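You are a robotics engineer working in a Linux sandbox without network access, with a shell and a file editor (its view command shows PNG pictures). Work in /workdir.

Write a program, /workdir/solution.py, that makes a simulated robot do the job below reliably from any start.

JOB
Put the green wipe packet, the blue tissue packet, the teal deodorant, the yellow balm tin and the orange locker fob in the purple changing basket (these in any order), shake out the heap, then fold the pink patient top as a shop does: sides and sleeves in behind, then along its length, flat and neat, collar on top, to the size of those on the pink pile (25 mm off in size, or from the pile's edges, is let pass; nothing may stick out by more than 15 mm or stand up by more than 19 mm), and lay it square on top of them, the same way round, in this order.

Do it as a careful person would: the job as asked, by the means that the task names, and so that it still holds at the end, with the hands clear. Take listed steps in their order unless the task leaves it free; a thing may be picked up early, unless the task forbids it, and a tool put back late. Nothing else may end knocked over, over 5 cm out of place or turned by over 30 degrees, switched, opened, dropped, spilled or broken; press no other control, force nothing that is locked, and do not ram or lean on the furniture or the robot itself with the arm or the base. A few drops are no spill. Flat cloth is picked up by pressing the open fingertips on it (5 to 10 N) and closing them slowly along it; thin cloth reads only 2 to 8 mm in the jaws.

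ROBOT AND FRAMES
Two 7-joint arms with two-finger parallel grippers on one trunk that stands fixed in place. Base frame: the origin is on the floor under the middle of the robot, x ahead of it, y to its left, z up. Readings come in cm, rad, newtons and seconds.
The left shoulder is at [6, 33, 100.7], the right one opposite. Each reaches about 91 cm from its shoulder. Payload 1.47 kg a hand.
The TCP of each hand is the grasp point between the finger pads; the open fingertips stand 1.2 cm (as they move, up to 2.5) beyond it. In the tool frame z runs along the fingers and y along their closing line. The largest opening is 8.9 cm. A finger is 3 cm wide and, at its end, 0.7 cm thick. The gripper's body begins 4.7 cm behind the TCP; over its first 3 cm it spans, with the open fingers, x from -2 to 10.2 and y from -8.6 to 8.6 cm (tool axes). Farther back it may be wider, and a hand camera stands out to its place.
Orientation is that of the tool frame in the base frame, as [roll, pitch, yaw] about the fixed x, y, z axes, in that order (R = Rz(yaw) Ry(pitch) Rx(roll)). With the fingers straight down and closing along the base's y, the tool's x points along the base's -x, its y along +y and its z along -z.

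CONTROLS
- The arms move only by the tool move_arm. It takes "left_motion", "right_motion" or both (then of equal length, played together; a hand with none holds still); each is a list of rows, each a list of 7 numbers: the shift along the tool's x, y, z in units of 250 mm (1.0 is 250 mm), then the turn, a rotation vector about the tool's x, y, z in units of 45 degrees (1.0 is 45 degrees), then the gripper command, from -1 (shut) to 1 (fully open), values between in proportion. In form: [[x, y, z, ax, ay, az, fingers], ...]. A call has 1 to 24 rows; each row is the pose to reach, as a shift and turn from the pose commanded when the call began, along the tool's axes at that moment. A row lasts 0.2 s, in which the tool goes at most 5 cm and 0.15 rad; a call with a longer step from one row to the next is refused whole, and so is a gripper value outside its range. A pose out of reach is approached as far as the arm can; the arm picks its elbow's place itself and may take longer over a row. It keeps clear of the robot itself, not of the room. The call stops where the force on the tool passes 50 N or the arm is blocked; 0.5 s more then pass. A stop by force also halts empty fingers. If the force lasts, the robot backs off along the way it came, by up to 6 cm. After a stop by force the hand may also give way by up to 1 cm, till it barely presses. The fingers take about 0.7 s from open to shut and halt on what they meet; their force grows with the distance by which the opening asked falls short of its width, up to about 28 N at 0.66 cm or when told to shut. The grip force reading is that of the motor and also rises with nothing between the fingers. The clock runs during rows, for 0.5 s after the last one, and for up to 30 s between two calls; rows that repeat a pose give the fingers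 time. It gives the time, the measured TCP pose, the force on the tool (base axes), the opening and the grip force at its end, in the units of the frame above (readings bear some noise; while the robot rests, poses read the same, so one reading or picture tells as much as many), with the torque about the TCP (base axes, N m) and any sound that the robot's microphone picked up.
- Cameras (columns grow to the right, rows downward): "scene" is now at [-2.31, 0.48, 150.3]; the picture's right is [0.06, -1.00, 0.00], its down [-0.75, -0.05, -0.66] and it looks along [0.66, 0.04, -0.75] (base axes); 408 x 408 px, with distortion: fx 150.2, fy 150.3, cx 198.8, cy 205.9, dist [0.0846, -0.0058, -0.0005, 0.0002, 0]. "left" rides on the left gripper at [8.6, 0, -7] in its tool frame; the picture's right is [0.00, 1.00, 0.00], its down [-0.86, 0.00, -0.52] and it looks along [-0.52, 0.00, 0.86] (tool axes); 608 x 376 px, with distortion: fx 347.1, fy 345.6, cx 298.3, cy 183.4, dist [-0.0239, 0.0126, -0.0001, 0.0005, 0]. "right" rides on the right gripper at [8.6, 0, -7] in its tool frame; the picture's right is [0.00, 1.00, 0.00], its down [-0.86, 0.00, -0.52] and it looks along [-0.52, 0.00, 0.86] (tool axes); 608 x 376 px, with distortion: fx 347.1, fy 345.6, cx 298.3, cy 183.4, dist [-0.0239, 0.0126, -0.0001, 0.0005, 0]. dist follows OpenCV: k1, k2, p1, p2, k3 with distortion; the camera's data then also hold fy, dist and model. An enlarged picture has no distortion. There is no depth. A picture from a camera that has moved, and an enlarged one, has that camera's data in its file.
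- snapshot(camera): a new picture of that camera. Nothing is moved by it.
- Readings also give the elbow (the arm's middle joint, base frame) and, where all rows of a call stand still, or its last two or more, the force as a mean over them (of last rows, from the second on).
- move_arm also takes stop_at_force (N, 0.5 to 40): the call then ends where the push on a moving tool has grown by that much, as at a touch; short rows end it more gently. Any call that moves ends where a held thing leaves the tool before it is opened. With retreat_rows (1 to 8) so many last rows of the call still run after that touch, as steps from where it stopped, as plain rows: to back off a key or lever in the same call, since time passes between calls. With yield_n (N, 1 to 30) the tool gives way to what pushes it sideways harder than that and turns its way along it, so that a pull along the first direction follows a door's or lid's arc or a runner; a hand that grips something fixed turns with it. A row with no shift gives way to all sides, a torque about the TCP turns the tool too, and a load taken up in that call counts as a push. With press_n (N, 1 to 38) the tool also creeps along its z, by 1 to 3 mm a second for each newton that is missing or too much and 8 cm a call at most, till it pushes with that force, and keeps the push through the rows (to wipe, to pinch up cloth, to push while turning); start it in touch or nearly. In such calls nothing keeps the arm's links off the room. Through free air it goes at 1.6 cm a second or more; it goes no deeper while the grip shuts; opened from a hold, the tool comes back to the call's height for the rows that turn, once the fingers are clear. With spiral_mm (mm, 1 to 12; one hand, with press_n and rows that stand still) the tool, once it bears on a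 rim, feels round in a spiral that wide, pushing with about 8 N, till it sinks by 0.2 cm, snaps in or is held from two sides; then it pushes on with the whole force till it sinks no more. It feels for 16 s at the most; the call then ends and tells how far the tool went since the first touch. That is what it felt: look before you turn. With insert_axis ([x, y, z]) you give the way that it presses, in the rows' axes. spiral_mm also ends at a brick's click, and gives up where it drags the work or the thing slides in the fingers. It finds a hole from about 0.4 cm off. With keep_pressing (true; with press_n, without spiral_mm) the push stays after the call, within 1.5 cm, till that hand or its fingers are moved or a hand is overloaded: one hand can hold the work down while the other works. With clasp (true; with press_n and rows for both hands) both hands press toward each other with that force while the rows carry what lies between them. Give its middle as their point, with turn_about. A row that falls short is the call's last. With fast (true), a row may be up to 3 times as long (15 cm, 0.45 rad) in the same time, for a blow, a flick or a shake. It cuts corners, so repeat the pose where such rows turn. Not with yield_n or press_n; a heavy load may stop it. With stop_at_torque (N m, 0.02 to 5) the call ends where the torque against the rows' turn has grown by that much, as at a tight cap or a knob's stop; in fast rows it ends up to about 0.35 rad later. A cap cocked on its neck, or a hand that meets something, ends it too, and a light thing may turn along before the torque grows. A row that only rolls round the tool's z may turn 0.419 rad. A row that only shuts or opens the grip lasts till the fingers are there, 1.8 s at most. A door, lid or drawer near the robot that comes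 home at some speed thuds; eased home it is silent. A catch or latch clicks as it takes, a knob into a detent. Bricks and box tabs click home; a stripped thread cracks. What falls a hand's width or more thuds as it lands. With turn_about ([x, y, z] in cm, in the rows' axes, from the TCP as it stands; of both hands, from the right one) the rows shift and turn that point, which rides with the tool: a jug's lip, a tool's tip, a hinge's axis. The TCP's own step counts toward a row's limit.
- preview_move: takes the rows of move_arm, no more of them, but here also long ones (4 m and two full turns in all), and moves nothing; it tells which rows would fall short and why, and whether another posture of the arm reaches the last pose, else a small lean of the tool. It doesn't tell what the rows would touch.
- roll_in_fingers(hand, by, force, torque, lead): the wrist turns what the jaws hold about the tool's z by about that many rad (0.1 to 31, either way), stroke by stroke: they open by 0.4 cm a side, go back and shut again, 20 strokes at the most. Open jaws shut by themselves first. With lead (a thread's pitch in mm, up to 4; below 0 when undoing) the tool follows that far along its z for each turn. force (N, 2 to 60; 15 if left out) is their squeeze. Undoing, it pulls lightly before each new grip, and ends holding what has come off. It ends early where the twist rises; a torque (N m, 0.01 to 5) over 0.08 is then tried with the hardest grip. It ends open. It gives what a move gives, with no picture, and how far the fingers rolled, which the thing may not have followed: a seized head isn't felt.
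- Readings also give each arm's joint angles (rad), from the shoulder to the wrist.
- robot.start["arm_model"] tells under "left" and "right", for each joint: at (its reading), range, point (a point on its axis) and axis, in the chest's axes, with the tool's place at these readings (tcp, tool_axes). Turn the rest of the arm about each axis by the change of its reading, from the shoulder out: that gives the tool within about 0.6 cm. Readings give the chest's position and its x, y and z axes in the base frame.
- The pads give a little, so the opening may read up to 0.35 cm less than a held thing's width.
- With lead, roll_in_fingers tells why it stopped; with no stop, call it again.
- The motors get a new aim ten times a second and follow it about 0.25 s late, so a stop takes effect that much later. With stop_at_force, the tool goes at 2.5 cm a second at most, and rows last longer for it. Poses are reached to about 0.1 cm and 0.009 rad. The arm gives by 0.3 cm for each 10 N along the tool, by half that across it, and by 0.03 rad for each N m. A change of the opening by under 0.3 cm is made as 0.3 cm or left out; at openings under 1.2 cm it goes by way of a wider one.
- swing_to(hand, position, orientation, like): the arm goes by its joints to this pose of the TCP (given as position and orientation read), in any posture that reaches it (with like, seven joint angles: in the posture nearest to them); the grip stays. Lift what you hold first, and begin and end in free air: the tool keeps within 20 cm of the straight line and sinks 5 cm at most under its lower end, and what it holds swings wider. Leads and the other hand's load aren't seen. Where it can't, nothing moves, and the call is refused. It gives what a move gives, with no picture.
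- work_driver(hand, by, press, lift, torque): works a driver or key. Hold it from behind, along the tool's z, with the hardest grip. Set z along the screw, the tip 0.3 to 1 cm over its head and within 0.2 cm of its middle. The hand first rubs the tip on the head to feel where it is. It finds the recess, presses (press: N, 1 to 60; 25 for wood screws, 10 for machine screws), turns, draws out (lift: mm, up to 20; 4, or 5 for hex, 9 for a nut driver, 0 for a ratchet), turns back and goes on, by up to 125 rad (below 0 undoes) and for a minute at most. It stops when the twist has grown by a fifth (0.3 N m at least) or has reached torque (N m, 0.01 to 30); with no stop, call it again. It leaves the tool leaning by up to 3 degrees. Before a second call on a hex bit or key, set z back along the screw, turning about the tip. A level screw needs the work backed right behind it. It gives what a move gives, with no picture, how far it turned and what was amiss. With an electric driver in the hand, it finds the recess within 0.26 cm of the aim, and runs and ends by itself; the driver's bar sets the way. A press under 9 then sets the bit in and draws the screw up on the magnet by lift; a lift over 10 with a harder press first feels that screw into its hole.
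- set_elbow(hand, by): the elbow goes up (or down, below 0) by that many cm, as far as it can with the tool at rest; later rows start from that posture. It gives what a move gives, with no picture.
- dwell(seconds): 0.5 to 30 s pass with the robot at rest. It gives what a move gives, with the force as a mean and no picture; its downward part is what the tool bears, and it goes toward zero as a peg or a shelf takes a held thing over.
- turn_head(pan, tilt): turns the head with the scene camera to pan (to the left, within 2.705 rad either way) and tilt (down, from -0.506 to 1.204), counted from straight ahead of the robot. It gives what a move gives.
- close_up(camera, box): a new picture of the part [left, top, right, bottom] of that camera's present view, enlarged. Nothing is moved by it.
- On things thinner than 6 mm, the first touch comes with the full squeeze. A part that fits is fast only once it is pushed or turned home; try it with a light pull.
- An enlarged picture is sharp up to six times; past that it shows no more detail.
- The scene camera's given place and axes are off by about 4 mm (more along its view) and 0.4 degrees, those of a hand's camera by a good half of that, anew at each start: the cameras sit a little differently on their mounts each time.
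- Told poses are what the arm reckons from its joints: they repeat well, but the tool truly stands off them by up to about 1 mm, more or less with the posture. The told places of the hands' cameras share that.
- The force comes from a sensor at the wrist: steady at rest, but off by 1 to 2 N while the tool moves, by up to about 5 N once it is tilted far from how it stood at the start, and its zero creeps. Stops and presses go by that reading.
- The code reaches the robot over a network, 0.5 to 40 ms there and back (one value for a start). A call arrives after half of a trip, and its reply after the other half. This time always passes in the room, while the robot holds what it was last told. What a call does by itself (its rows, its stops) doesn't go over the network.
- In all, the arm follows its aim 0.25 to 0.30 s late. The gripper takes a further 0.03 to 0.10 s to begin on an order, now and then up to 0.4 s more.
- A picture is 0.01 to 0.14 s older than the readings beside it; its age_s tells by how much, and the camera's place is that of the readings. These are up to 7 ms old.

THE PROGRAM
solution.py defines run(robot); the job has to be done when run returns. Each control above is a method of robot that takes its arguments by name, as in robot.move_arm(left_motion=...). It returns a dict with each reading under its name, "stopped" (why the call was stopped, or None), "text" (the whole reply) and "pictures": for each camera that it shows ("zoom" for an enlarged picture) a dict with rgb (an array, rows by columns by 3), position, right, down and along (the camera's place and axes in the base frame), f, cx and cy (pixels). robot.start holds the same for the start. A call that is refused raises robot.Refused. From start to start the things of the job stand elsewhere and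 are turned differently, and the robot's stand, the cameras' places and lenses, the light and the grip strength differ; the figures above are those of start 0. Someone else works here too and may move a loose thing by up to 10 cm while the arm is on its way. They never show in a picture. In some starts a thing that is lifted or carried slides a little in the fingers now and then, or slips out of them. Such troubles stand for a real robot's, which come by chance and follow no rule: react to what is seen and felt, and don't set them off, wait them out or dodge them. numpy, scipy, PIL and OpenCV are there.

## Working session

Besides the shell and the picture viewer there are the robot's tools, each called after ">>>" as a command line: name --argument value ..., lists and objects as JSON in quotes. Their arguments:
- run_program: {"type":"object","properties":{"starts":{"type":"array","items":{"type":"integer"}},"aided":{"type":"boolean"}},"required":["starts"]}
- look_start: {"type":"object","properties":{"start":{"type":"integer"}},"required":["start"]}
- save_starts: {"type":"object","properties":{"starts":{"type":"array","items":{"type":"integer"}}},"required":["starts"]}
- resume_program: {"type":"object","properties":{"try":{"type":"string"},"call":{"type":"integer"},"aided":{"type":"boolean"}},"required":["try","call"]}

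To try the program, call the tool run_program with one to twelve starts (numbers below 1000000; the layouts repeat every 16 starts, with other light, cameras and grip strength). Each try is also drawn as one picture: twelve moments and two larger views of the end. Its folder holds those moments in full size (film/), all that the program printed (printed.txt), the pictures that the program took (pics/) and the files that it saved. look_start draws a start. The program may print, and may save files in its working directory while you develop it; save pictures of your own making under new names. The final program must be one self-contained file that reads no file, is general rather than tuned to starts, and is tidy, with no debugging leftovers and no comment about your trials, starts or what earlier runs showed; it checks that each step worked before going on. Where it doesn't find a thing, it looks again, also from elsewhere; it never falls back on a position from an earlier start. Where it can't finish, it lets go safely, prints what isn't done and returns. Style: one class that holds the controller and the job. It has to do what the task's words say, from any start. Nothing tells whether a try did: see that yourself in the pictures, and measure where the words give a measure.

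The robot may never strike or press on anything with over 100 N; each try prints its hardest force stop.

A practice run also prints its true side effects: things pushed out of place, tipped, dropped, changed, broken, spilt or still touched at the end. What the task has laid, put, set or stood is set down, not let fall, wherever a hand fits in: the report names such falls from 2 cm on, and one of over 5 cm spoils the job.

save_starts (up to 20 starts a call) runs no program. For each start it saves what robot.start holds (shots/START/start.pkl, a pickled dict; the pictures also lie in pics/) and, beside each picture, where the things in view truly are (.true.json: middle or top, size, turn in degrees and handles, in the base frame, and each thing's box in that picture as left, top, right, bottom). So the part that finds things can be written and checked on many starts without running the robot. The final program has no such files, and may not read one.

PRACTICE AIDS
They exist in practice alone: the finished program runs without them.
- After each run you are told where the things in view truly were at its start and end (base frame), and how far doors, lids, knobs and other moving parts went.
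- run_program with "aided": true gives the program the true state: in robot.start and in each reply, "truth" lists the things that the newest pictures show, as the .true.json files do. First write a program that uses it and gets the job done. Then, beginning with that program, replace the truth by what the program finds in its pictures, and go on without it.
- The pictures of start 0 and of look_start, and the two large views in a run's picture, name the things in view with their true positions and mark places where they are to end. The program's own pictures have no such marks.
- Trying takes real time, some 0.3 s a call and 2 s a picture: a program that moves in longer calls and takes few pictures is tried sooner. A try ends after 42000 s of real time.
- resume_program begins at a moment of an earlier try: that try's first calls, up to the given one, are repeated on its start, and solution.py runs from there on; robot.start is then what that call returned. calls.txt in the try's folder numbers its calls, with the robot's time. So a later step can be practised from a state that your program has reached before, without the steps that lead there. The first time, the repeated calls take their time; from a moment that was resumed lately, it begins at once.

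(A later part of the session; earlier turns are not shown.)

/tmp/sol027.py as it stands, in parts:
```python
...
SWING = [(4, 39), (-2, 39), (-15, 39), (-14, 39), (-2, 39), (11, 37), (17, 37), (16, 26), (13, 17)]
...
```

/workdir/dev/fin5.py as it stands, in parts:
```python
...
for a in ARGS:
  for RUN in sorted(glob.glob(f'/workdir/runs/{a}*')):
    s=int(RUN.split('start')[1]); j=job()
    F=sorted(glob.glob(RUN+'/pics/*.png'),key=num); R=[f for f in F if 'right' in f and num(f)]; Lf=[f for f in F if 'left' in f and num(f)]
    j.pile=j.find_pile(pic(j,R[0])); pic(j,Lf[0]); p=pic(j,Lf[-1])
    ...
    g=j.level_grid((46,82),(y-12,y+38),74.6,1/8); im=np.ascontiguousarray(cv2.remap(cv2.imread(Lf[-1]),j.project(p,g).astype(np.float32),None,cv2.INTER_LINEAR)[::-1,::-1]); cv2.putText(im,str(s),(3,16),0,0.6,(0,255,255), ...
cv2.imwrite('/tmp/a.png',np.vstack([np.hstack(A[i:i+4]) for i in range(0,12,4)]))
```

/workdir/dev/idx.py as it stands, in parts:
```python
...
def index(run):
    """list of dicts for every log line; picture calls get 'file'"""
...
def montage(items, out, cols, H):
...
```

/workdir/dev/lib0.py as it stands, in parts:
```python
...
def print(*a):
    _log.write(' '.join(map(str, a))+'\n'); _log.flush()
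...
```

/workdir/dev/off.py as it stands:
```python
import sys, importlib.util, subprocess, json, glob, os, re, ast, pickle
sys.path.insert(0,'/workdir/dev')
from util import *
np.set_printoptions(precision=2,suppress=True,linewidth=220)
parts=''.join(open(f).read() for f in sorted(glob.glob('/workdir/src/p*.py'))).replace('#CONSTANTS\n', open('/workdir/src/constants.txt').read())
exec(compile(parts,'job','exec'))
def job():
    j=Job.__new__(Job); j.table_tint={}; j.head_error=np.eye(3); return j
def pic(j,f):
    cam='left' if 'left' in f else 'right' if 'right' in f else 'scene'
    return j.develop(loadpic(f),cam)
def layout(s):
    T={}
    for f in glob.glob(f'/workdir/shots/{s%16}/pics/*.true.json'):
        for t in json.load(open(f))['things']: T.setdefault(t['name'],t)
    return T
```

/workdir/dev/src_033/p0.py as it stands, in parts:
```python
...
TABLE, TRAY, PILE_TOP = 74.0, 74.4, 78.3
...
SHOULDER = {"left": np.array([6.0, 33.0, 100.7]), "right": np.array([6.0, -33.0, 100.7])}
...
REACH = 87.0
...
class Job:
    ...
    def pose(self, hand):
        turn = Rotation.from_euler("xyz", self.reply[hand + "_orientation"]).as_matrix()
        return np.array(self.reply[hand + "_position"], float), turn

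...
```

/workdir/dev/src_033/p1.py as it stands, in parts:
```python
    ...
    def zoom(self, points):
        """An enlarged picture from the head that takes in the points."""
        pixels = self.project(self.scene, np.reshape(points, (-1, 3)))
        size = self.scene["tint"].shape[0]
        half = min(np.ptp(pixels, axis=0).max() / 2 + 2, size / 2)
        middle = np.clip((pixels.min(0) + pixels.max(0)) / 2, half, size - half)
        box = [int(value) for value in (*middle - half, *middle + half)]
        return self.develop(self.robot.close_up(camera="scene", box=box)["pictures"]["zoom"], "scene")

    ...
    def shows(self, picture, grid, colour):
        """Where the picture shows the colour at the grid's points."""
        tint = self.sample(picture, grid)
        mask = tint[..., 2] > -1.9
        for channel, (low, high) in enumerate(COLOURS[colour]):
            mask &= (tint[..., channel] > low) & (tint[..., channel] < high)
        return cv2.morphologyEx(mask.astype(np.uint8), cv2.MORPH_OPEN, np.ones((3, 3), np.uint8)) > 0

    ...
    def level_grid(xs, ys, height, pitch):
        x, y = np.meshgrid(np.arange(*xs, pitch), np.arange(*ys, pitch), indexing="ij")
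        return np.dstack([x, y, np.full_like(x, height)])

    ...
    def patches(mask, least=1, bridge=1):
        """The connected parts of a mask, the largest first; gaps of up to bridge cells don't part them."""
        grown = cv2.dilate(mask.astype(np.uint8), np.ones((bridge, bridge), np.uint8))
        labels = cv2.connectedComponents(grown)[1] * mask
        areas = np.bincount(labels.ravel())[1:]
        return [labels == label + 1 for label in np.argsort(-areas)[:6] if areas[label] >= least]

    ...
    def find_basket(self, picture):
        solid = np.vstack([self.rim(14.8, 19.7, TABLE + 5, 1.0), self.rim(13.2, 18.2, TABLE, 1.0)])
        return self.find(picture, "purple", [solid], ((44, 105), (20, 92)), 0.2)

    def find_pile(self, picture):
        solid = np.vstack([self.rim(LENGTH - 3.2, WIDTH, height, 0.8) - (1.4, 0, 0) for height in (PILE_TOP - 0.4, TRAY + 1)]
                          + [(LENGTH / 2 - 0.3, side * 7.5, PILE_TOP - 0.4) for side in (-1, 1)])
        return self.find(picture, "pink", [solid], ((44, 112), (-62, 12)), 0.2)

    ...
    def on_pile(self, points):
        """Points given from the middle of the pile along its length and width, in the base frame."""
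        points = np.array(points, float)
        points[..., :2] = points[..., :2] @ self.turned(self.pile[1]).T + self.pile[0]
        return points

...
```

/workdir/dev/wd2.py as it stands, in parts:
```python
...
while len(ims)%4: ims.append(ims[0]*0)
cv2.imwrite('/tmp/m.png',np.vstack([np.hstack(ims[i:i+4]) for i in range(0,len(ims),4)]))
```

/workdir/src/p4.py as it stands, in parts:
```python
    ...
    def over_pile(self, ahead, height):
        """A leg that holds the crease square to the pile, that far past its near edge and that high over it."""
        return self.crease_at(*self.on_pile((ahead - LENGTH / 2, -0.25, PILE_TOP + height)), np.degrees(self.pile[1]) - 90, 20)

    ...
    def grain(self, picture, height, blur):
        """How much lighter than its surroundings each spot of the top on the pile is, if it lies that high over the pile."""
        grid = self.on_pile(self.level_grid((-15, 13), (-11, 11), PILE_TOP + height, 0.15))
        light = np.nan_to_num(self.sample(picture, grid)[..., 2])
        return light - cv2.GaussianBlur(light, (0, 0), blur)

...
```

View /tmp/a1.png

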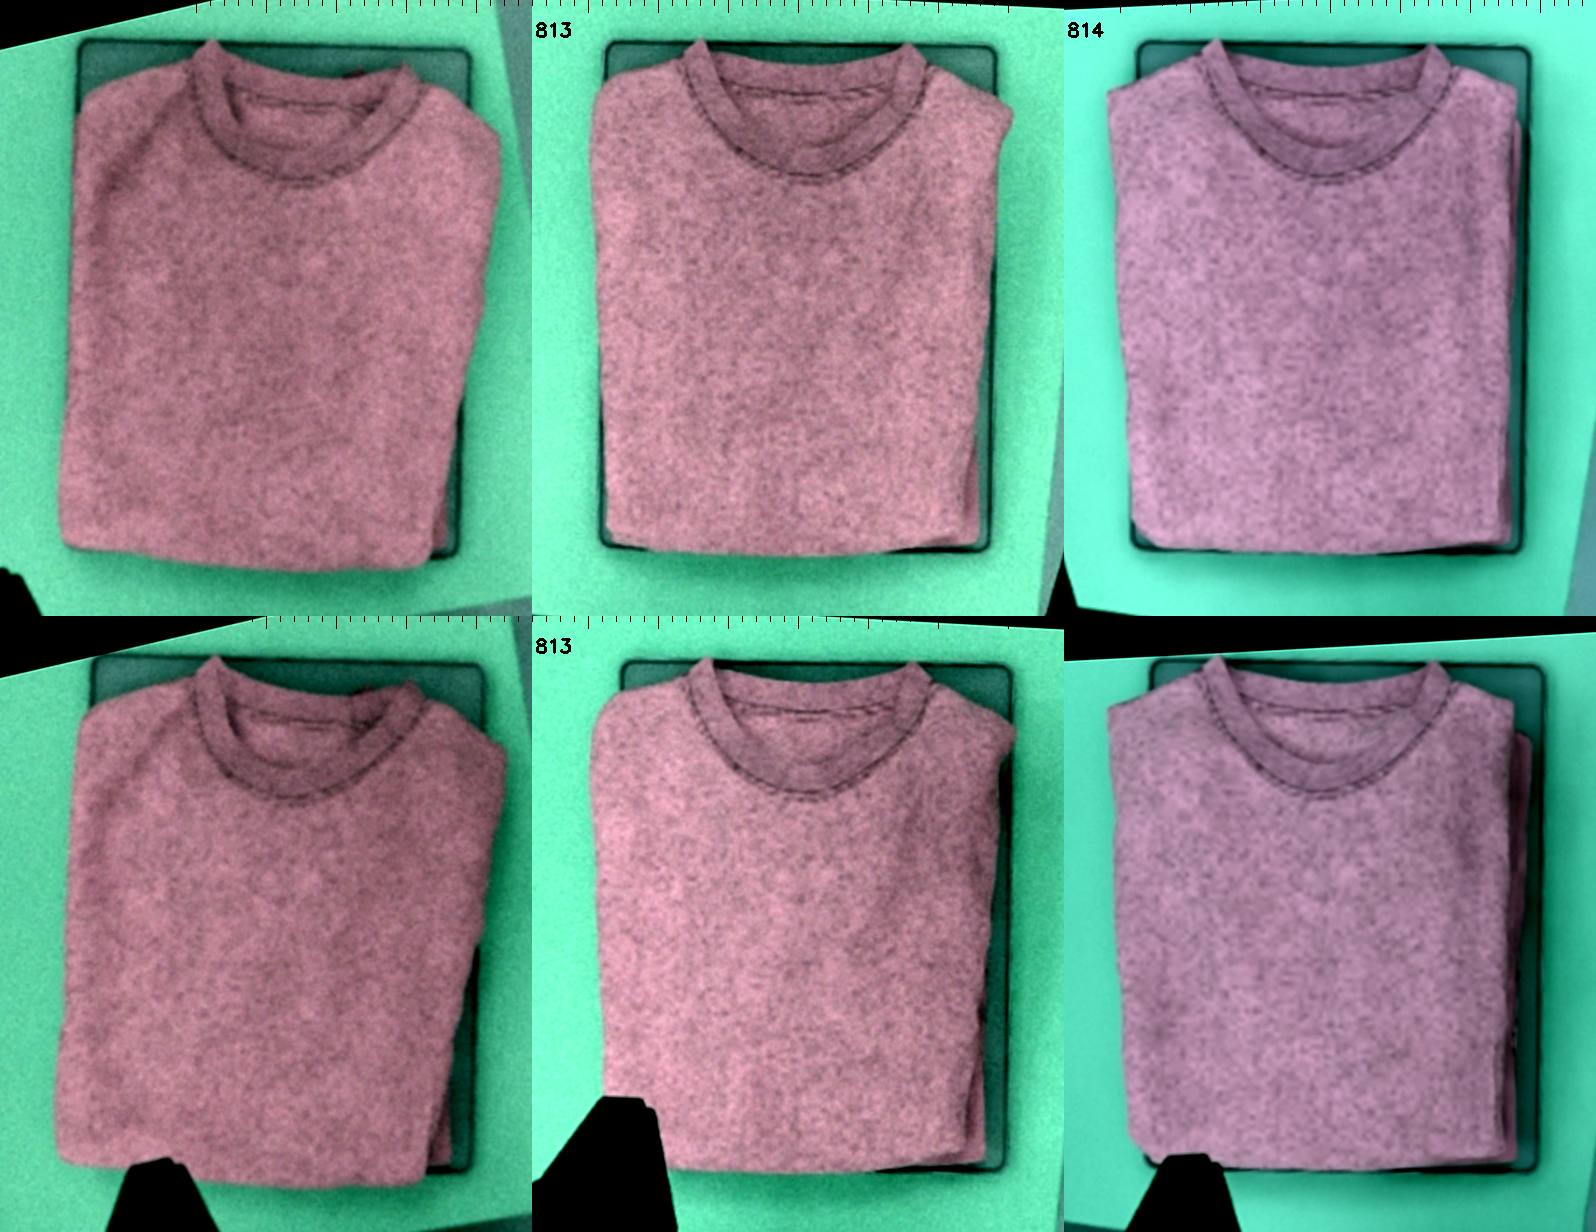

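View /tmp/a2.png

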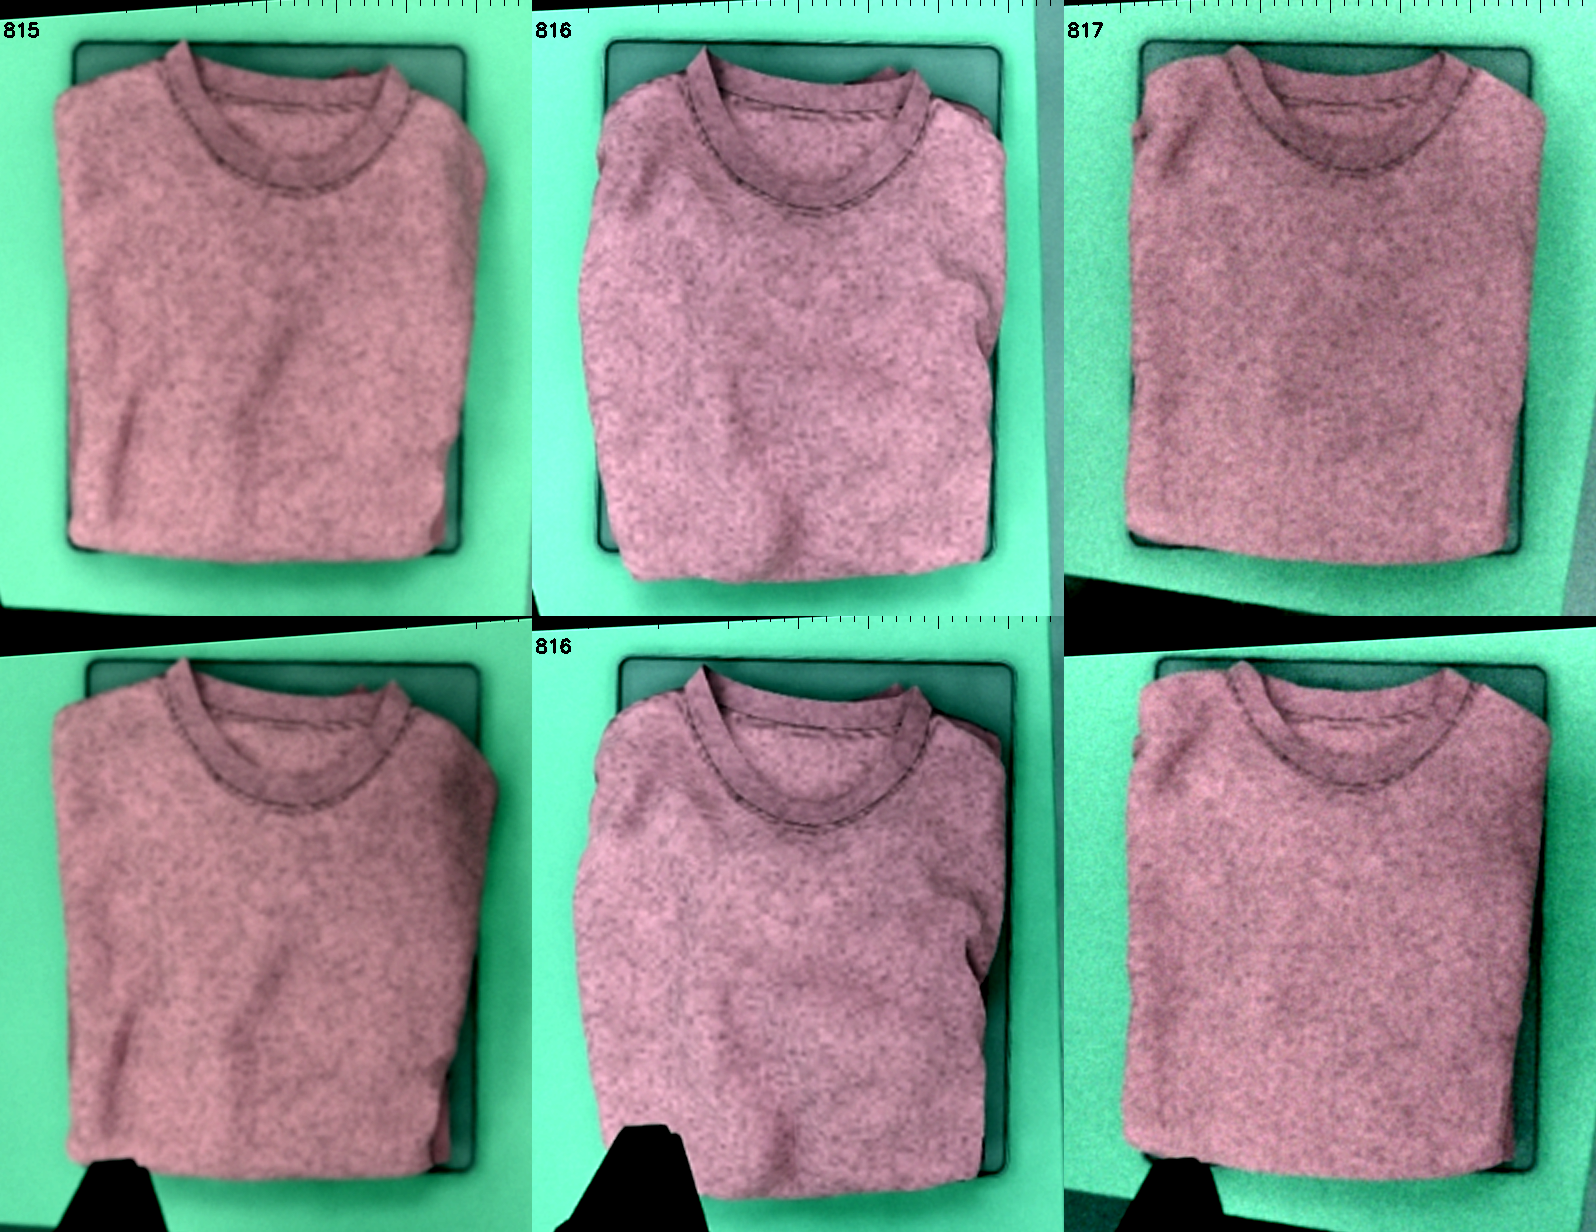

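View /tmp/a3.png

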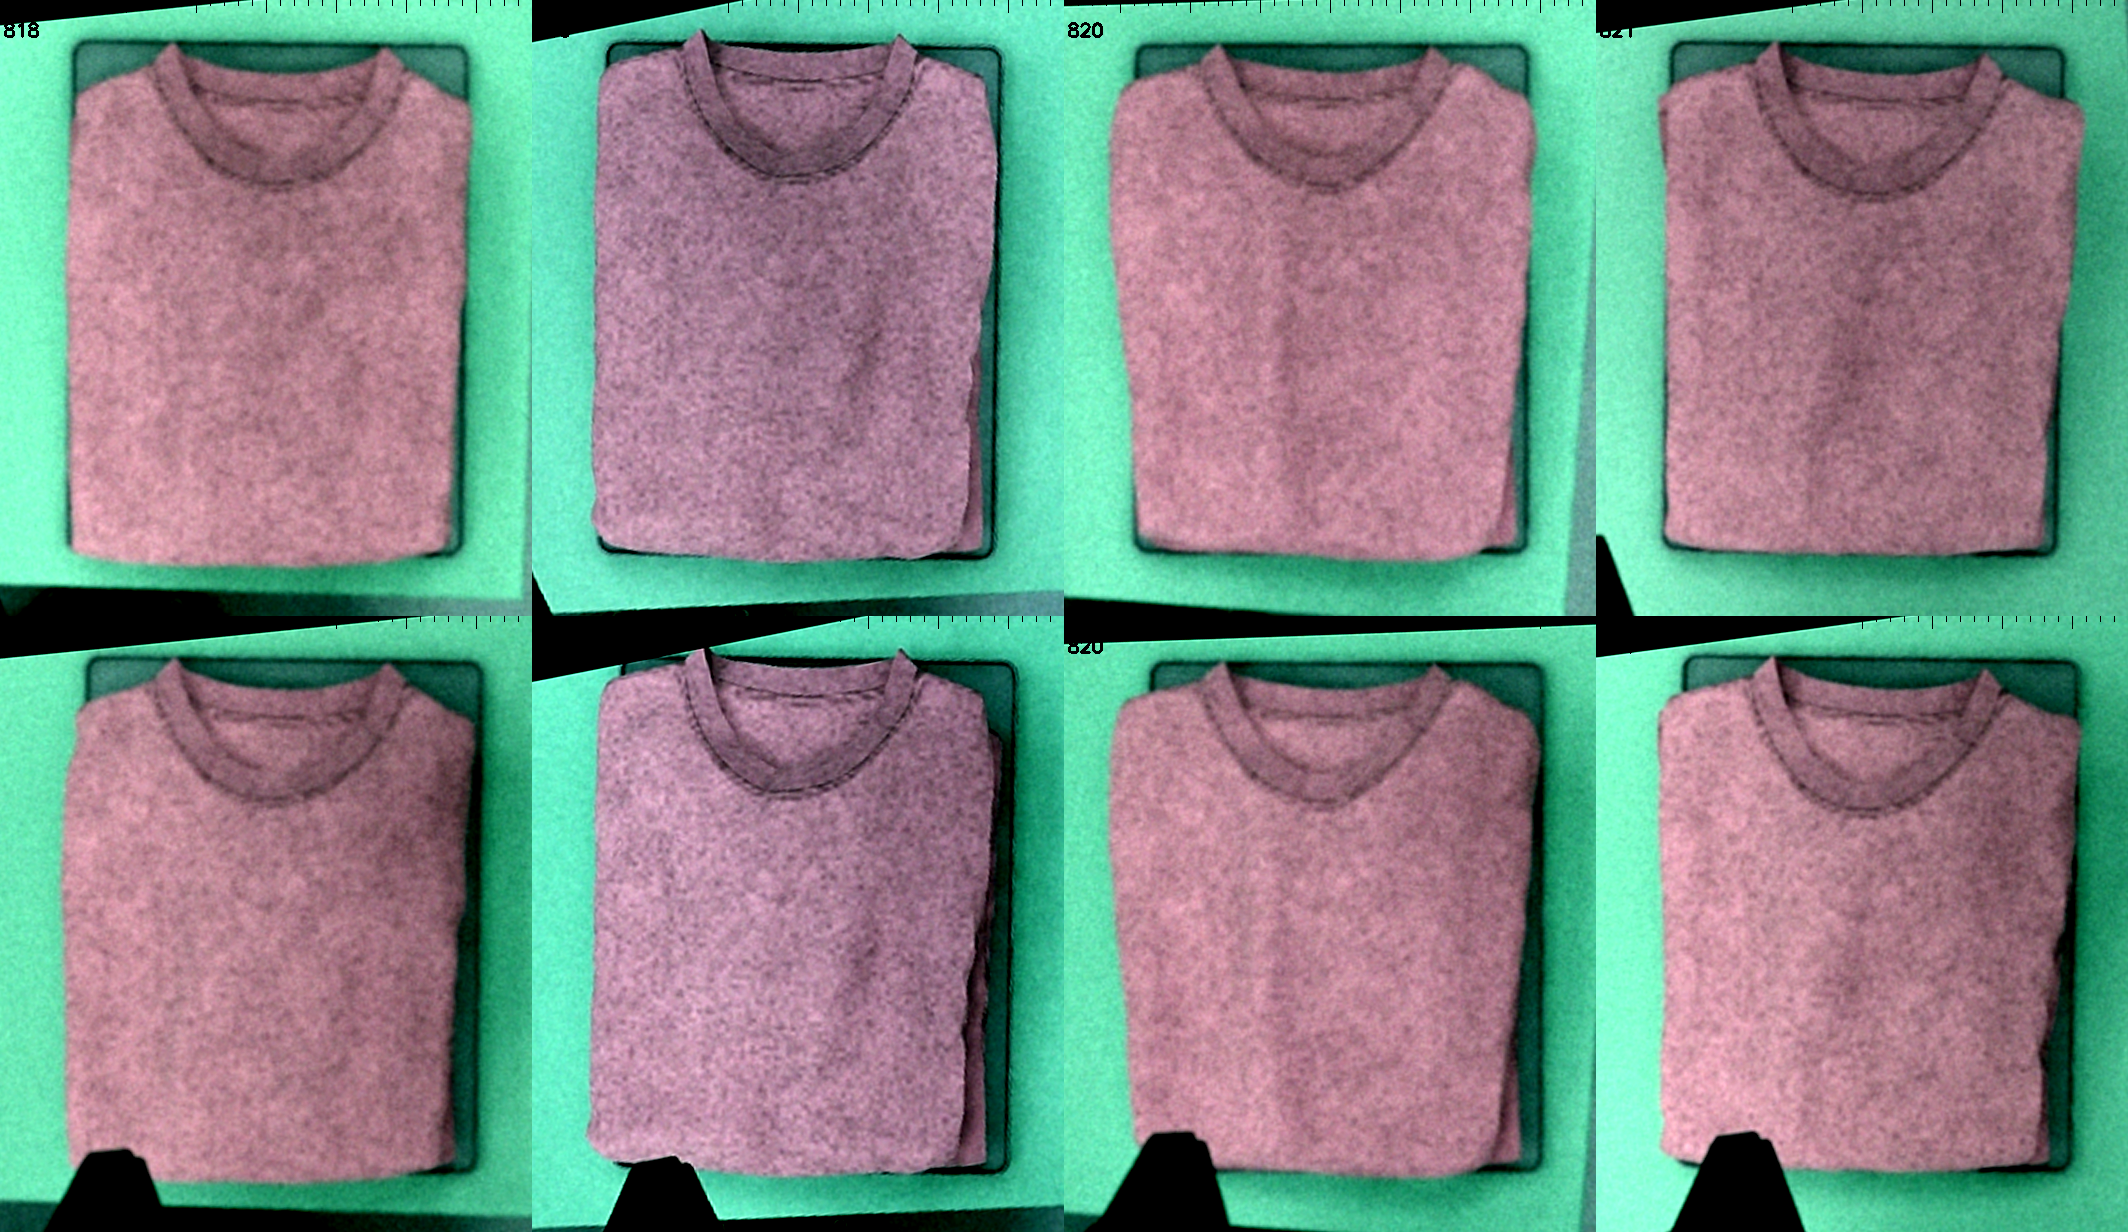

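View /tmp/b.png

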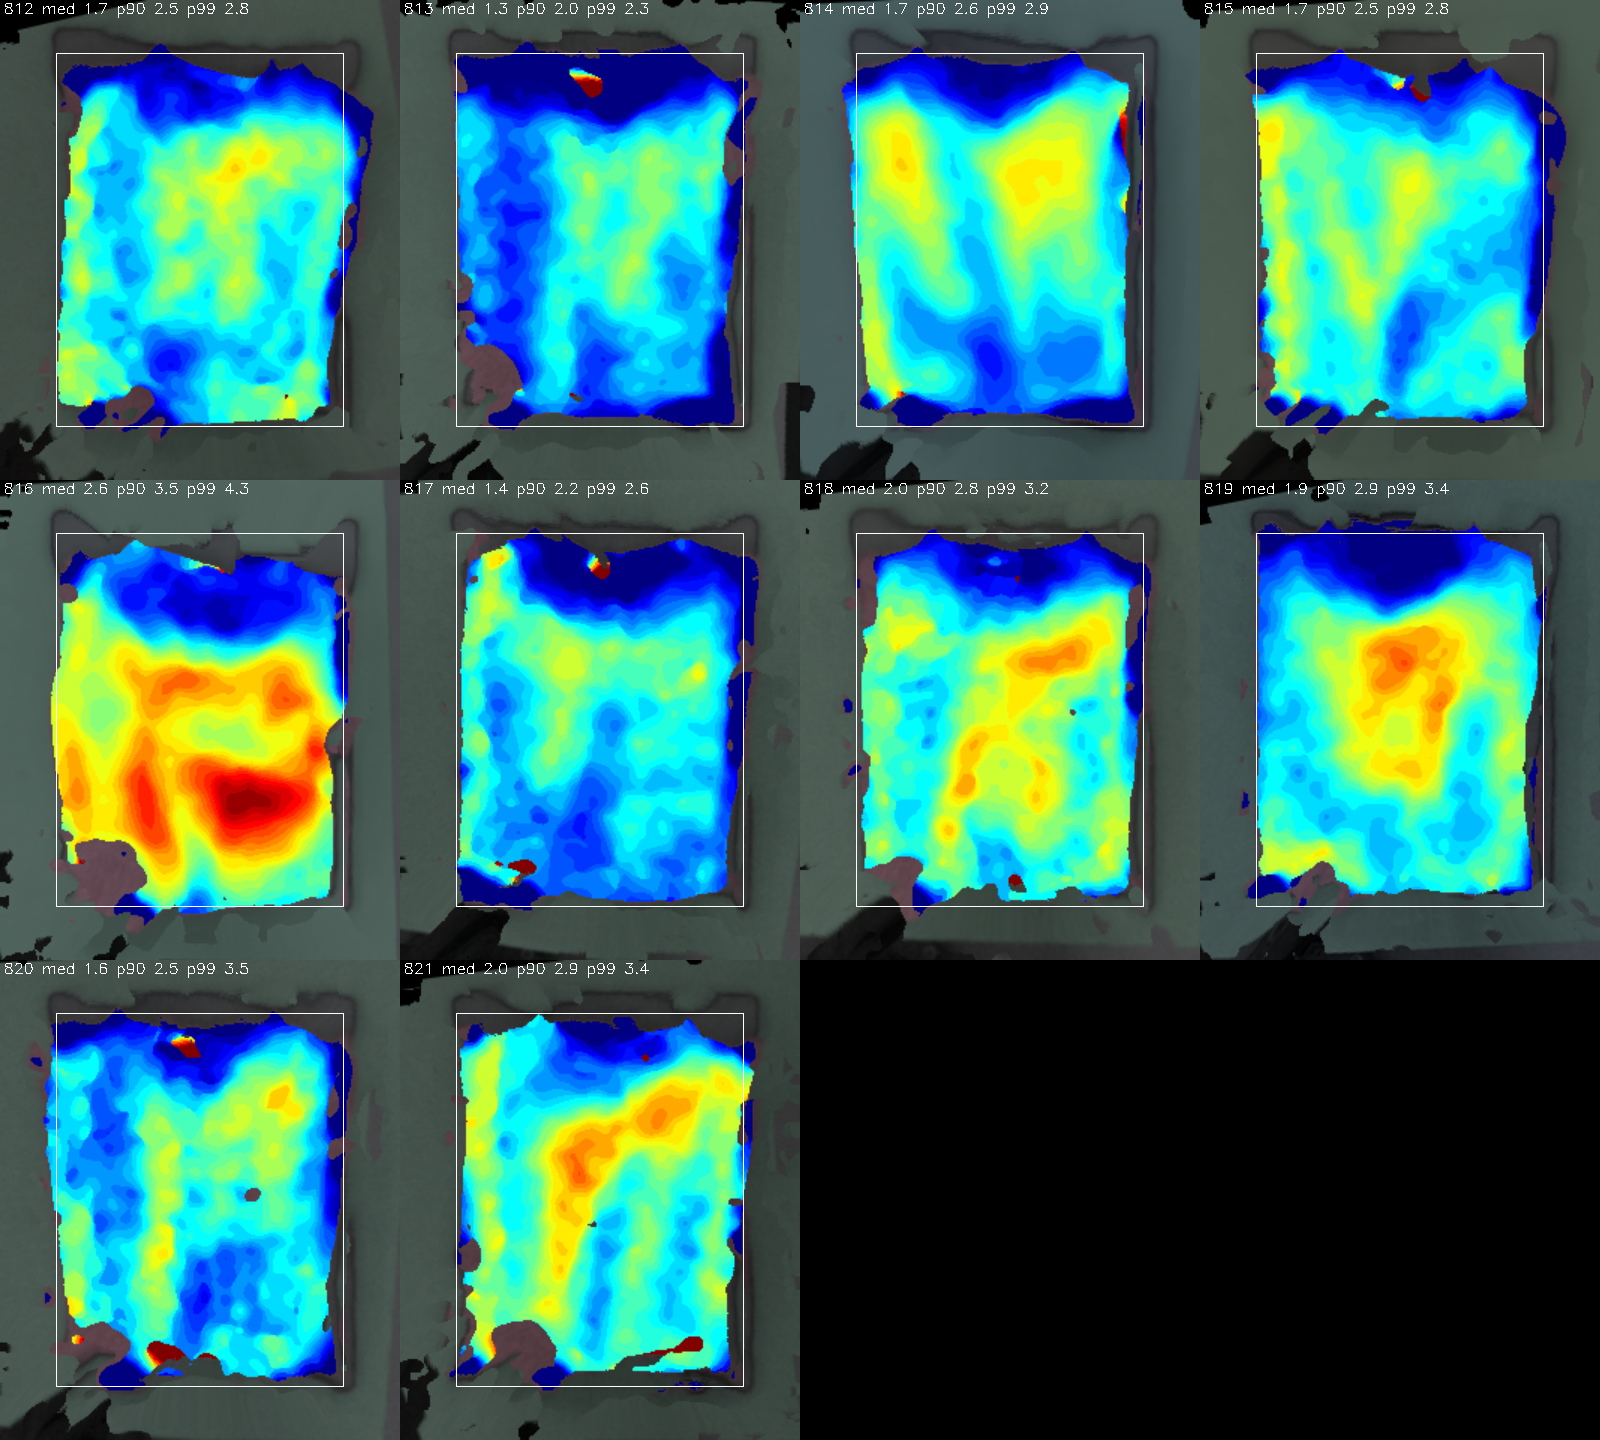

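```bash
cd /workdir/dev && cat > fin7.py <<'EOF'
# every final check of the given runs, with its measures
import sys; ARGS=sys.argv[1:]
from off import *
num=lambda f:int(os.path.basename(f).split('_')[0]); A=[]
for a in ARGS:
  for RUN in sorted(glob.glob(f'/workdir/runs/{a}*')):
    s=int(RUN.split('start')[1]); j=job()
    F=sorted(glob.glob(RUN+'/pics/*.png'),key=num); R=[f for f in F if 'right' in f and num(f)]
    pic(j,R[0]); j.pile=j.find_pile(pic(j,R[1]))
    for f,g in zip(R,R[1:]):
        if num(g)-num(f)!=2 or num(f)<150: continue
        P=[pic(j,f),pic(j,g)]
        shadow=-np.percentile(cv2.GaussianBlur(j.grain(P[0],2,9),(0,0),2),1); hs=np.arange(0,6,.15); M=[]
        for h in hs:
            one,other=(np.clip(j.grain(p,h,4),-.08,.08) for p in P); b,x,y=(cv2.GaussianBlur(q,(0,0),6) for q in(one*other,one**2,other**2)); M.append(b/np.sqrt(x*y+1e-12))
        S=hs[np.argmax(M,0)]; ok=np.max(M,0)>.55; md=np.median(S)
        L=j.level_grid((-30,30),(-26,26),PILE_TOP+1,0.2); sp=L[j.patches(j.shows(P[0],j.on_pile(L),'pink'))[0]][:,:2]
        k=F.index(f); n=0
        while 'zoom' in F[k-1-n]: n+=1
        print(s,num(f),'last' if g==R[-1] else 'REJ ','pile',j.pile[0].round(0),np.degrees(j.pile[1]).round(),'swings',n,'shadow %.3f med %.1f'%(shadow,md),'lump',np.array([100*np.mean((S>md+d)&ok) for d in(1.2,1.4,1.6,1.8)]).round(1),'abs',np.array([100*np.mean((S>d)&ok) for d in(3.5,3.7,3.95)]).round(1),'lo',sp.min(0).round(1),'hi',sp.max(0).round(1),'size',np.ptp(sp,axis=0).round(1))
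        if g!=R[-1] or s in(812,816,800): A+=[(F[k-1],f'{s} {num(F[k-1])}'),(f,f'{s} {num(f)}')]
from idx import montage
montage(A,'/tmp/m.png',4,340)
EOF
python3 fin7.py 033 034; sed -i 's/^cv2.imwrite/A+=[A[0]*0]*(12-len(A));cv2.imwrite/' fin5.py; python3 fin5.py 034
```

```text
800 400 last pile [ 74. -32.] -2.0 swings 1 shadow 0.065 med 2.5 lump [0. 0. 0. 0.] abs [4.6 1.9 0. ] lo [-19.6 -14.4] hi [18.8 14. ] size [38.4 28.4]
801 313 last pile [ 72. -19.] 9.0 swings 1 shadow 0.097 med 2.2 lump [0. 0. 0. 0.] abs [0. 0. 0.] lo [-18.6 -14.6] hi [18.6 15.6] size [37.2 30.2]
802 258 last pile [ 70. -25.] 1.0 swings 1 shadow 0.067 med 1.8 lump [0.2 0.1 0.  0. ] abs [0. 0. 0.] lo [-17.8 -16. ] hi [17.8 14.6] size [35.6 30.6]
803 279 last pile [ 71. -23.] -3.0 swings 2 shadow 0.067 med 1.9 lump [0. 0. 0. 0.] abs [0. 0. 0.] lo [-17.8 -14.2] hi [18.4 15. ] size [36.2 29.2]
804 313 last pile [ 72. -25.] 4.0 swings 2 shadow 0.063 med 1.9 lump [0.2 0.  0.  0. ] abs [0. 0. 0.] lo [-17.2 -14. ] hi [18.2 14.6] size [35.4 28.6]
805 252 last pile [ 75. -28.] -4.0 swings 1 shadow 0.056 med 2.2 lump [0. 0. 0. 0.] abs [0. 0. 0.] lo [-17.6 -14.8] hi [19.2 16.2] size [36.8 31. ]
806 264 last pile [ 72. -30.] 6.0 swings 1 shadow 0.066 med 2.1 lump [0. 0. 0. 0.] abs [0. 0. 0.] lo [-18.4 -14.6] hi [18.4 15. ] size [36.8 29.6]
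807 289 last pile [ 75. -30.] -4.0 swings 1 shadow 0.072 med 1.8 lump [0. 0. 0. 0.] abs [0. 0. 0.] lo [-17.4 -15. ] hi [18.6 14.2] size [36.  29.2]
808 250 last pile [ 72. -31.] 1.0 swings 1 shadow 0.062 med 2.4 lump [0. 0. 0. 0.] abs [0. 0. 0.] lo [-18.8 -14.8] hi [18.6 14.2] size [37.4 29. ]
809 473 REJ  pile [ 73. -31.] -1.0 swings 1 shadow 0.113 med 2.2 lump [7.  5.8 4.7 2.5] abs [7.  5.8 3.6] lo [-19.2 -13.6] hi [18.8 14. ] size [38.  27.6]
809 744 last pile [ 73. -31.] -1.0 swings 1 shadow 0.088 med 1.8 lump [0. 0. 0. 0.] abs [0. 0. 0.] lo [-19.  -13.6] hi [17.8 15.6] size [36.8 29.2]
810 265 last pile [ 74. -22.] 2.0 swings 2 shadow 0.071 med 1.3 lump [0. 0. 0. 0.] abs [0. 0. 0.] lo [-17.8 -14.2] hi [18.6 16. ] size [36.4 30.2]
811 274 last pile [ 75. -24.] 11.0 swings 1 shadow 0.061 med 1.3 lump [0.1 0.  0.  0. ] abs [0. 0. 0.] lo [-17.4 -16. ] hi [18.6 13.8] size [36.  29.8]
812 259 last pile [ 74. -29.] -10.0 swings 1 shadow 0.063 med 1.8 lump [0. 0. 0. 0.] abs [0. 0. 0.] lo [-18.4 -16.4] hi [18.8 14.2] size [37.2 30.6]
813 252 last pile [ 75. -29.] 6.0 swings 1 shadow 0.060 med 1.5 lump [0. 0. 0. 0.] abs [0. 0. 0.] lo [-17.6 -15. ] hi [18.8 14.6] size [36.4 29.6]
814 280 last pile [ 75. -18.] 9.0 swings 1 shadow 0.056 med 1.9 lump [0. 0. 0. 0.] abs [0. 0. 0.] lo [-17.4 -13.6] hi [18.8 15.6] size [36.2 29.2]
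815 273 REJ  pile [ 73. -23.] 4.0 swings 2 shadow 0.060 med 1.6 lump [0. 0. 0. 0.] abs [0. 0. 0.] lo [-18.  -16.4] hi [18.6 16.8] size [36.6 33.2]
815 431 REJ  pile [ 73. -23.] 4.0 swings 2 shadow 0.075 med 2.2 lump [0. 0. 0. 0.] abs [0. 0. 0.] lo [-18.2 -14. ] hi [18.6 17. ] size [36.8 31. ]
815 617 last pile [ 73. -23.] 4.0 swings 2 shadow 0.064 med 1.8 lump [0. 0. 0. 0.] abs [0. 0. 0.] lo [-18.  -15.6] hi [18.8 14.8] size [36.8 30.4]
816 261 last pile [ 74. -32.] -2.0 swings 1 shadow 0.065 med 2.9 lump [2.9 1.2 0.  0. ] abs [13.1  9.4  4.6] lo [-19.4 -14.6] hi [18.4 15.4] size [37.8 30. ]
817 468 last pile [ 72. -19.] 9.0 swings 1 shadow 0.063 med 1.6 lump [0. 0. 0. 0.] abs [0. 0. 0.] lo [-18.2 -15.2] hi [18.4 14.4] size [36.6 29.6]
818 252 last pile [ 70. -25.] 2.0 swings 1 shadow 0.058 med 2.2 lump [0. 0. 0. 0.] abs [0. 0. 0.] lo [-18.4 -14.4] hi [18.6 14. ] size [37.  28.4]
819 256 last pile [ 71. -23.] -3.0 swings 2 shadow 0.067 med 2.1 lump [0.8 0.  0.  0. ] abs [0. 0. 0.] lo [-18.  -14.4] hi [19.4 14.4] size [37.4 28.8]
820 348 last pile [ 72. -25.] 4.0 swings 2 shadow 0.060 med 1.6 lump [1.5 0.  0.  0. ] abs [0. 0. 0.] lo [-17.8 -14.6] hi [18.4 15.4] size [36.2 30. ]
821 252 last pile [ 75. -29.] -4.0 swings 1 shadow 0.067 med 1.9 lump [2.2 0.5 0.1 0. ] abs [0.1 0.  0. ] lo [-17.4 -15.6] hi [18.6 14.2] size [36.  29.8]
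812 up     looks 2 strip [26.3 26.  25.8 26.  26.2 26.4 26.1 25.2] near [50.1 50.5] far [76.4 76.6] neck-near/far 14.6 11.5 fit 0.36
                   end   [27.6 27.7 27.9 28.6 29.2 29.7 30.3 29.2] mid [ 0.8 -0.4 -1.4] neck-left/right 16.7 13.6 neck [16.6 -3. ]
813 up     looks 2 strip [25.2 25.2 25.4 25.4 25.4 25.4 25.4 25. ] near [51.4 50.4] far [76.6 75.8] neck-near/far 13.6 11.8 fit 0.24
                   end   [26.5 26.6 26.7 27.3 27.9 28.3 28.7 29.6] mid [0.4 0.4 0.3] neck-left/right 14.9 13.8 neck [17.3 -0.3]
814 turned looks 3 strip [25.4 25.4 25.2 25.2 25.6 25.3 25.  24.6] near [55.8 53. ] far [81.2 78. ] neck-near/far 11.2 13.8 fit 0.22
                   end   [26.9 27.  27.1 27.5 28.1 28.5 28.8 29.2] mid [0.6 1.  0.8] neck-left/right 14.6 14.2 neck [17.2  0.6]
815 turned looks 2 strip [25.8 25.6 25.4 25.6 25.8 25.8 25.6 25. ] near [51.  49.6] far [76.8 75.2] neck-near/far 12.4 13.2 fit 0.2
                   end   [26.7 26.8 27.8 28.4 28.6 29.3 30.1 29. ] mid [ 0.6 -0.2 -0.5] neck-left/right 15.7 14.4 neck [16.4 -1.2]
816 up     looks 2 strip [25.6 25.6 25.8 25.6 26.  25.6 24.9 24.6] near [51.  51.2] far [76.6 76.1] neck-near/far 11.8 13.1 fit 0.18
                   end   [26.9 28.  28.7 29.2 30.2 29.5 28.7 27.6] mid [-0.   0.6 -0.2] neck-left/right 14.7 14.0 neck [16.1 -0.6]
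817 turned looks 2 strip [25.9 26.2 26.2 26.  26.4 26.2 26.2 25.3] near [51.5 51. ] far [77.4 77.2] neck-near/far 12.8 13.4 fit 0.36
                   end   [27.2 27.3 27.7 28.1 28.3 28.8 28.8 29.2] mid [ 0.8 -0.  -0.5] neck-left/right 14.8 14.0 neck [16.7 -0.9]
818 up     looks 1 strip [26.4 26.2 25.8 25.8 25.8 25.8 25.8 24.8] near [49.4 49.2] far [75.8 75. ] neck-near/far 13.5 12.3 fit 0.22
                   end   [27.  27.3 27.5 27.9 28.2 28.2 28.1 28.3] mid [ 0.3  0.1 -0.2] neck-left/right 14.7 13.4 neck [16.7 -0.9]
819 up     looks 1 strip [22.8 25.  24.6 24.6 24.8 25.  24.6 24. ] near [52.2 49.6] far [75.  74.2] neck-near/far 13.4 11.2 fit 0.22
                   end   [27.7 27.6 27.3 27.3 27.9 28.3 28.5 27.9] mid [0.7 0.7 0.1] neck-left/right 14.4 14.1 neck [18.  -0.1]
820 turned looks 1 strip [24.4 25.6 25.4 25.2 25.4 25.4 25.2 25.2] near [50.6 49.2] far [75.  74.4] neck-near/far 12.0 13.2 fit 0.11
                   end   [27.  27.  27.2 28.2 29.  29.7 29.7 29.9] mid [0.2 0.4 0.7] neck-left/right 15.2 14.5 neck [16.8  0.3]
821 up     looks 2 strip [26.4 26.2 26.  25.8 25.8 25.7 25.6 25.2] near [50.6 50.2] far [77.  75.8] neck-near/far 13.7 11.9 fit 0.17
                   end   [26.9 27.1 27.5 27.9 28.5 28.9 29.  30.1] mid [ 0.5 -0.1 -0.7] neck-left/right 15.0 14.0 neck [16.6 -1.2]
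```

View /tmp/m.png

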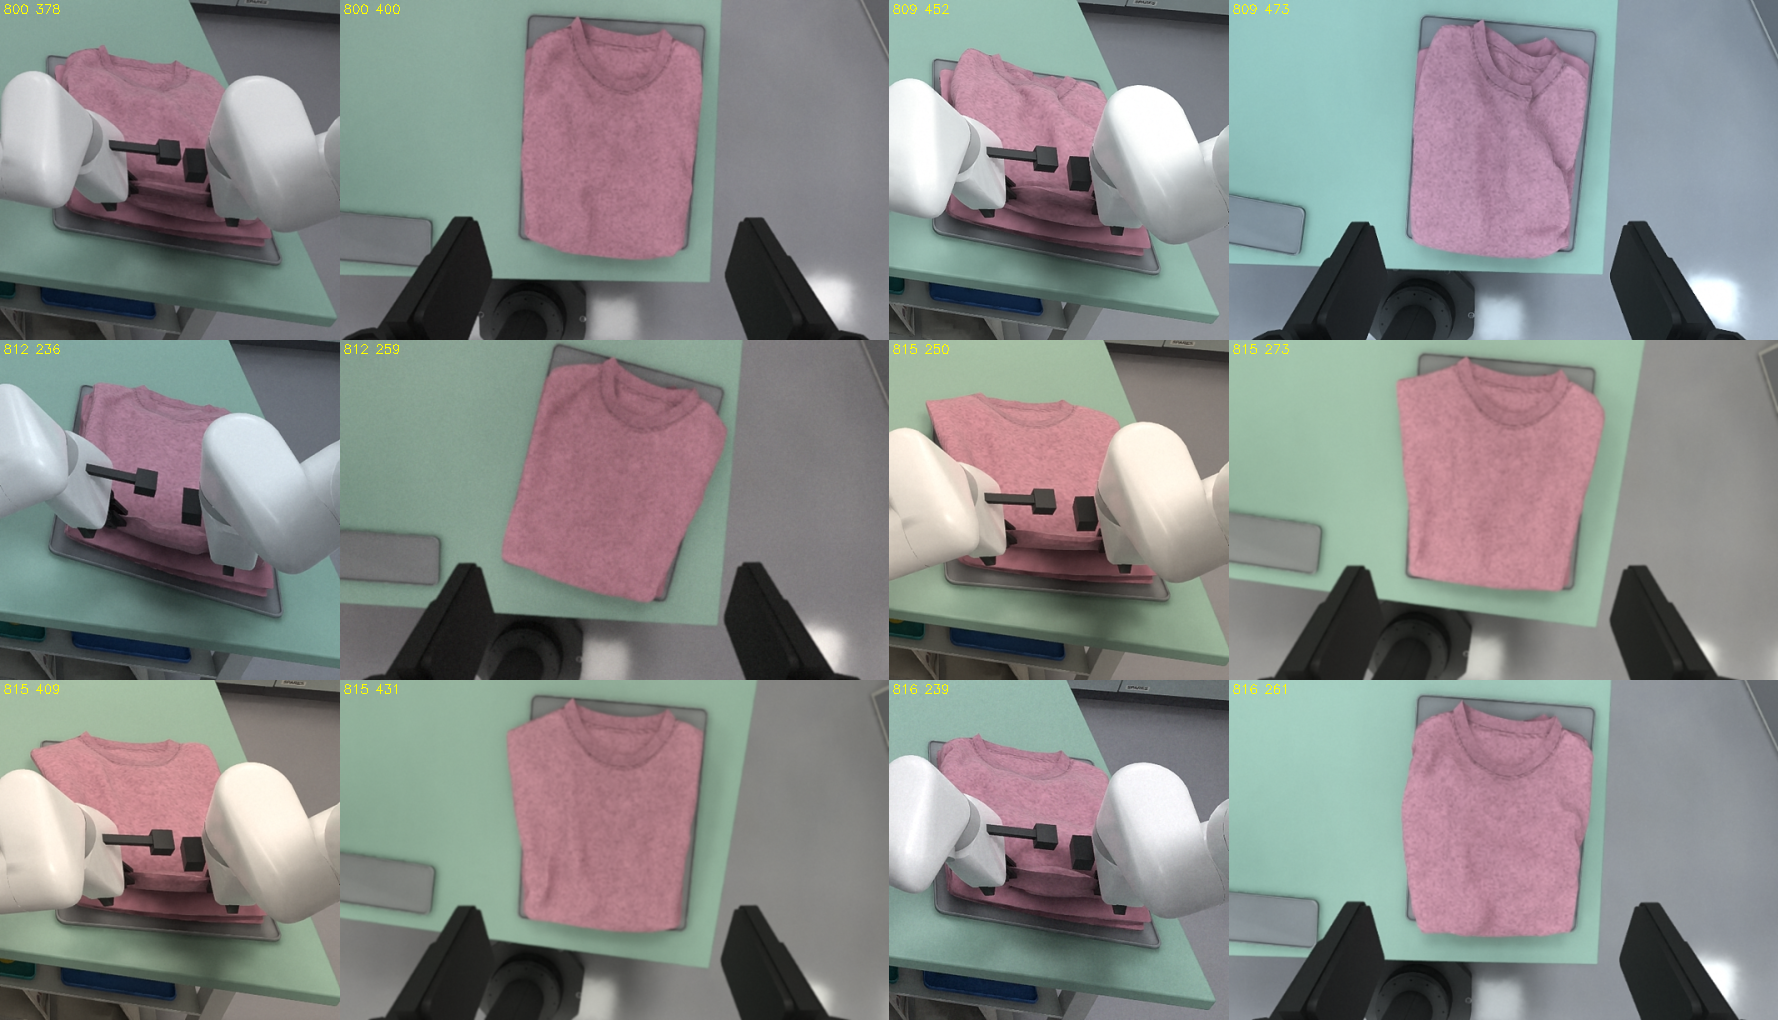

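```bash
cd /workdir/dev && cat > fin8.py <<'EOF'
from off import *
num=lambda f:int(os.path.basename(f).split('_')[0])
for RUN in sorted(glob.glob('/workdir/runs/03[34]*')):
    s=int(RUN.split('start')[1]); j=job()
    F=sorted(glob.glob(RUN+'/pics/*.png'),key=num); R=[f for f in F if 'right' in f and num(f)]; Lf=[f for f in F if 'left' in f and num(f)]
    pic(j,R[0]); j.pile=j.find_pile(pic(j,R[1])); j.scene=pic(j,[f for f in F if 'scene' in f][1]); k=F.index(R[1]); pic(j,Lf[0]); j.basket=j.find_basket(pic(j,F[k+1]))
    seen=[j.find_pile(pic(j,F[k-2])),j.find_basket(pic(j,F[k-1]))]
    j.head_error=Rotation.align_vectors(*[[np.append(f[0],77)-j.scene['position'] for f in pr] for pr in((j.pile,j.basket),seen)])[0].as_matrix()
    j.slant={'left':36,'right':14}; j.fold={'right':6.8,'left':-6.8}
    spare=1.2*(REACH+.5-np.linalg.norm(j.over_pile(*max(SWING))['left'][0]-SHOULDER['left']))
    k=F.index(R[-2]); Z=[]
    while 'zoom' in F[k-1-len(Z)]: Z.insert(0,F[k-1-len(Z)])
    necks=[10+.1*j.shows(pic(j,f),j.on_pile(j.level_grid((10,26),(-3,3),PILE_TOP,.1)),'pink').sum(0).mean() for f in Z]
    C=[l.split() for l in open(RUN+'/calls.txt')]; i=[n for n,c in enumerate(C) if c[3]=='close_up'][-len(Z):]
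    print(s,s%16,j.pile[0].round(0),np.degrees(j.pile[1]).round(),'spare %.1f'%spare,'necks',np.round(necks,1),'swing s',[round(float(C[n-2][1])-float(C[n-3][1]),1) for n in i],[C[n-3][3] for n in i])
EOF
python3 fin8.py
```

```text
800 0 [ 74. -32.] -2.0 spare -1.2 necks [17.9] swing s [3.2] ['move_arm']
801 1 [ 72. -19.] 9.0 spare 10.2 necks [19.6] swing s [2.3] ['move_arm']
802 2 [ 70. -25.] 1.0 spare 7.3 necks [16.6] swing s [2.2] ['move_arm']
803 3 [ 71. -23.] -3.0 spare 7.3 necks [15.2 17.5] swing s [3.1, 3.1] ['move_arm', 'set_elbow']
804 4 [ 72. -25.] 4.0 spare 5.4 necks [14.9 17.8] swing s [2.4, 2.2] ['move_arm', 'set_elbow']
805 5 [ 75. -28.] -4.0 spare 0.2 necks [19.1] swing s [3.3] ['move_arm']
806 6 [ 72. -30.] 6.0 spare 3.1 necks [17.2] swing s [2.5] ['set_elbow']
807 7 [ 75. -30.] -4.0 spare -0.3 necks [18.1] swing s [2.4] ['move_arm']
808 8 [ 72. -31.] 1.0 spare 1.3 necks [17.7] swing s [2.2] ['move_arm']
809 9 [ 73. -31.] -1.0 spare 1.1 necks [16.6] swing s [2.3] ['move_arm']
810 10 [ 74. -22.] 2.0 spare 6.0 necks [14.8 18.4] swing s [2.4, 2.5] ['move_arm', 'set_elbow']
811 11 [ 75. -24.] 11.0 spare 4.0 necks [17.6] swing s [2.2] ['move_arm']
812 12 [ 74. -29.] -10.0 spare 0.5 necks [18.] swing s [2.5] ['move_arm']
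813 13 [ 75. -29.] 6.0 spare 0.8 necks [18.1] swing s [2.2] ['move_arm']
814 14 [ 75. -18.] 9.0 spare 7.8 necks [18.3] swing s [3.0] ['set_elbow']
815 15 [ 73. -23.] 4.0 spare 6.2 necks [14.7 17.4] swing s [3.2, 2.4] ['move_arm', 'set_elbow']
816 0 [ 74. -32.] -2.0 spare -1.3 necks [17.] swing s [2.6] ['move_arm']
817 1 [ 72. -19.] 9.0 spare 10.1 necks [18.2] swing s [2.4] ['set_elbow']
818 2 [ 70. -25.] 2.0 spare 7.1 necks [17.5] swing s [2.4] ['move_arm']
819 3 [ 71. -23.] -3.0 spare 7.1 necks [14.8 19. ] swing s [2.4, 3.3] ['move_arm', 'set_elbow']
820 4 [ 72. -25.] 4.0 spare 5.2 necks [14.8 17.6] swing s [2.6, 2.6] ['move_arm', 'set_elbow']
821 5 [ 75. -29.] -4.0 spare -0.1 necks [17.8] swing s [3.4] ['move_arm']
```

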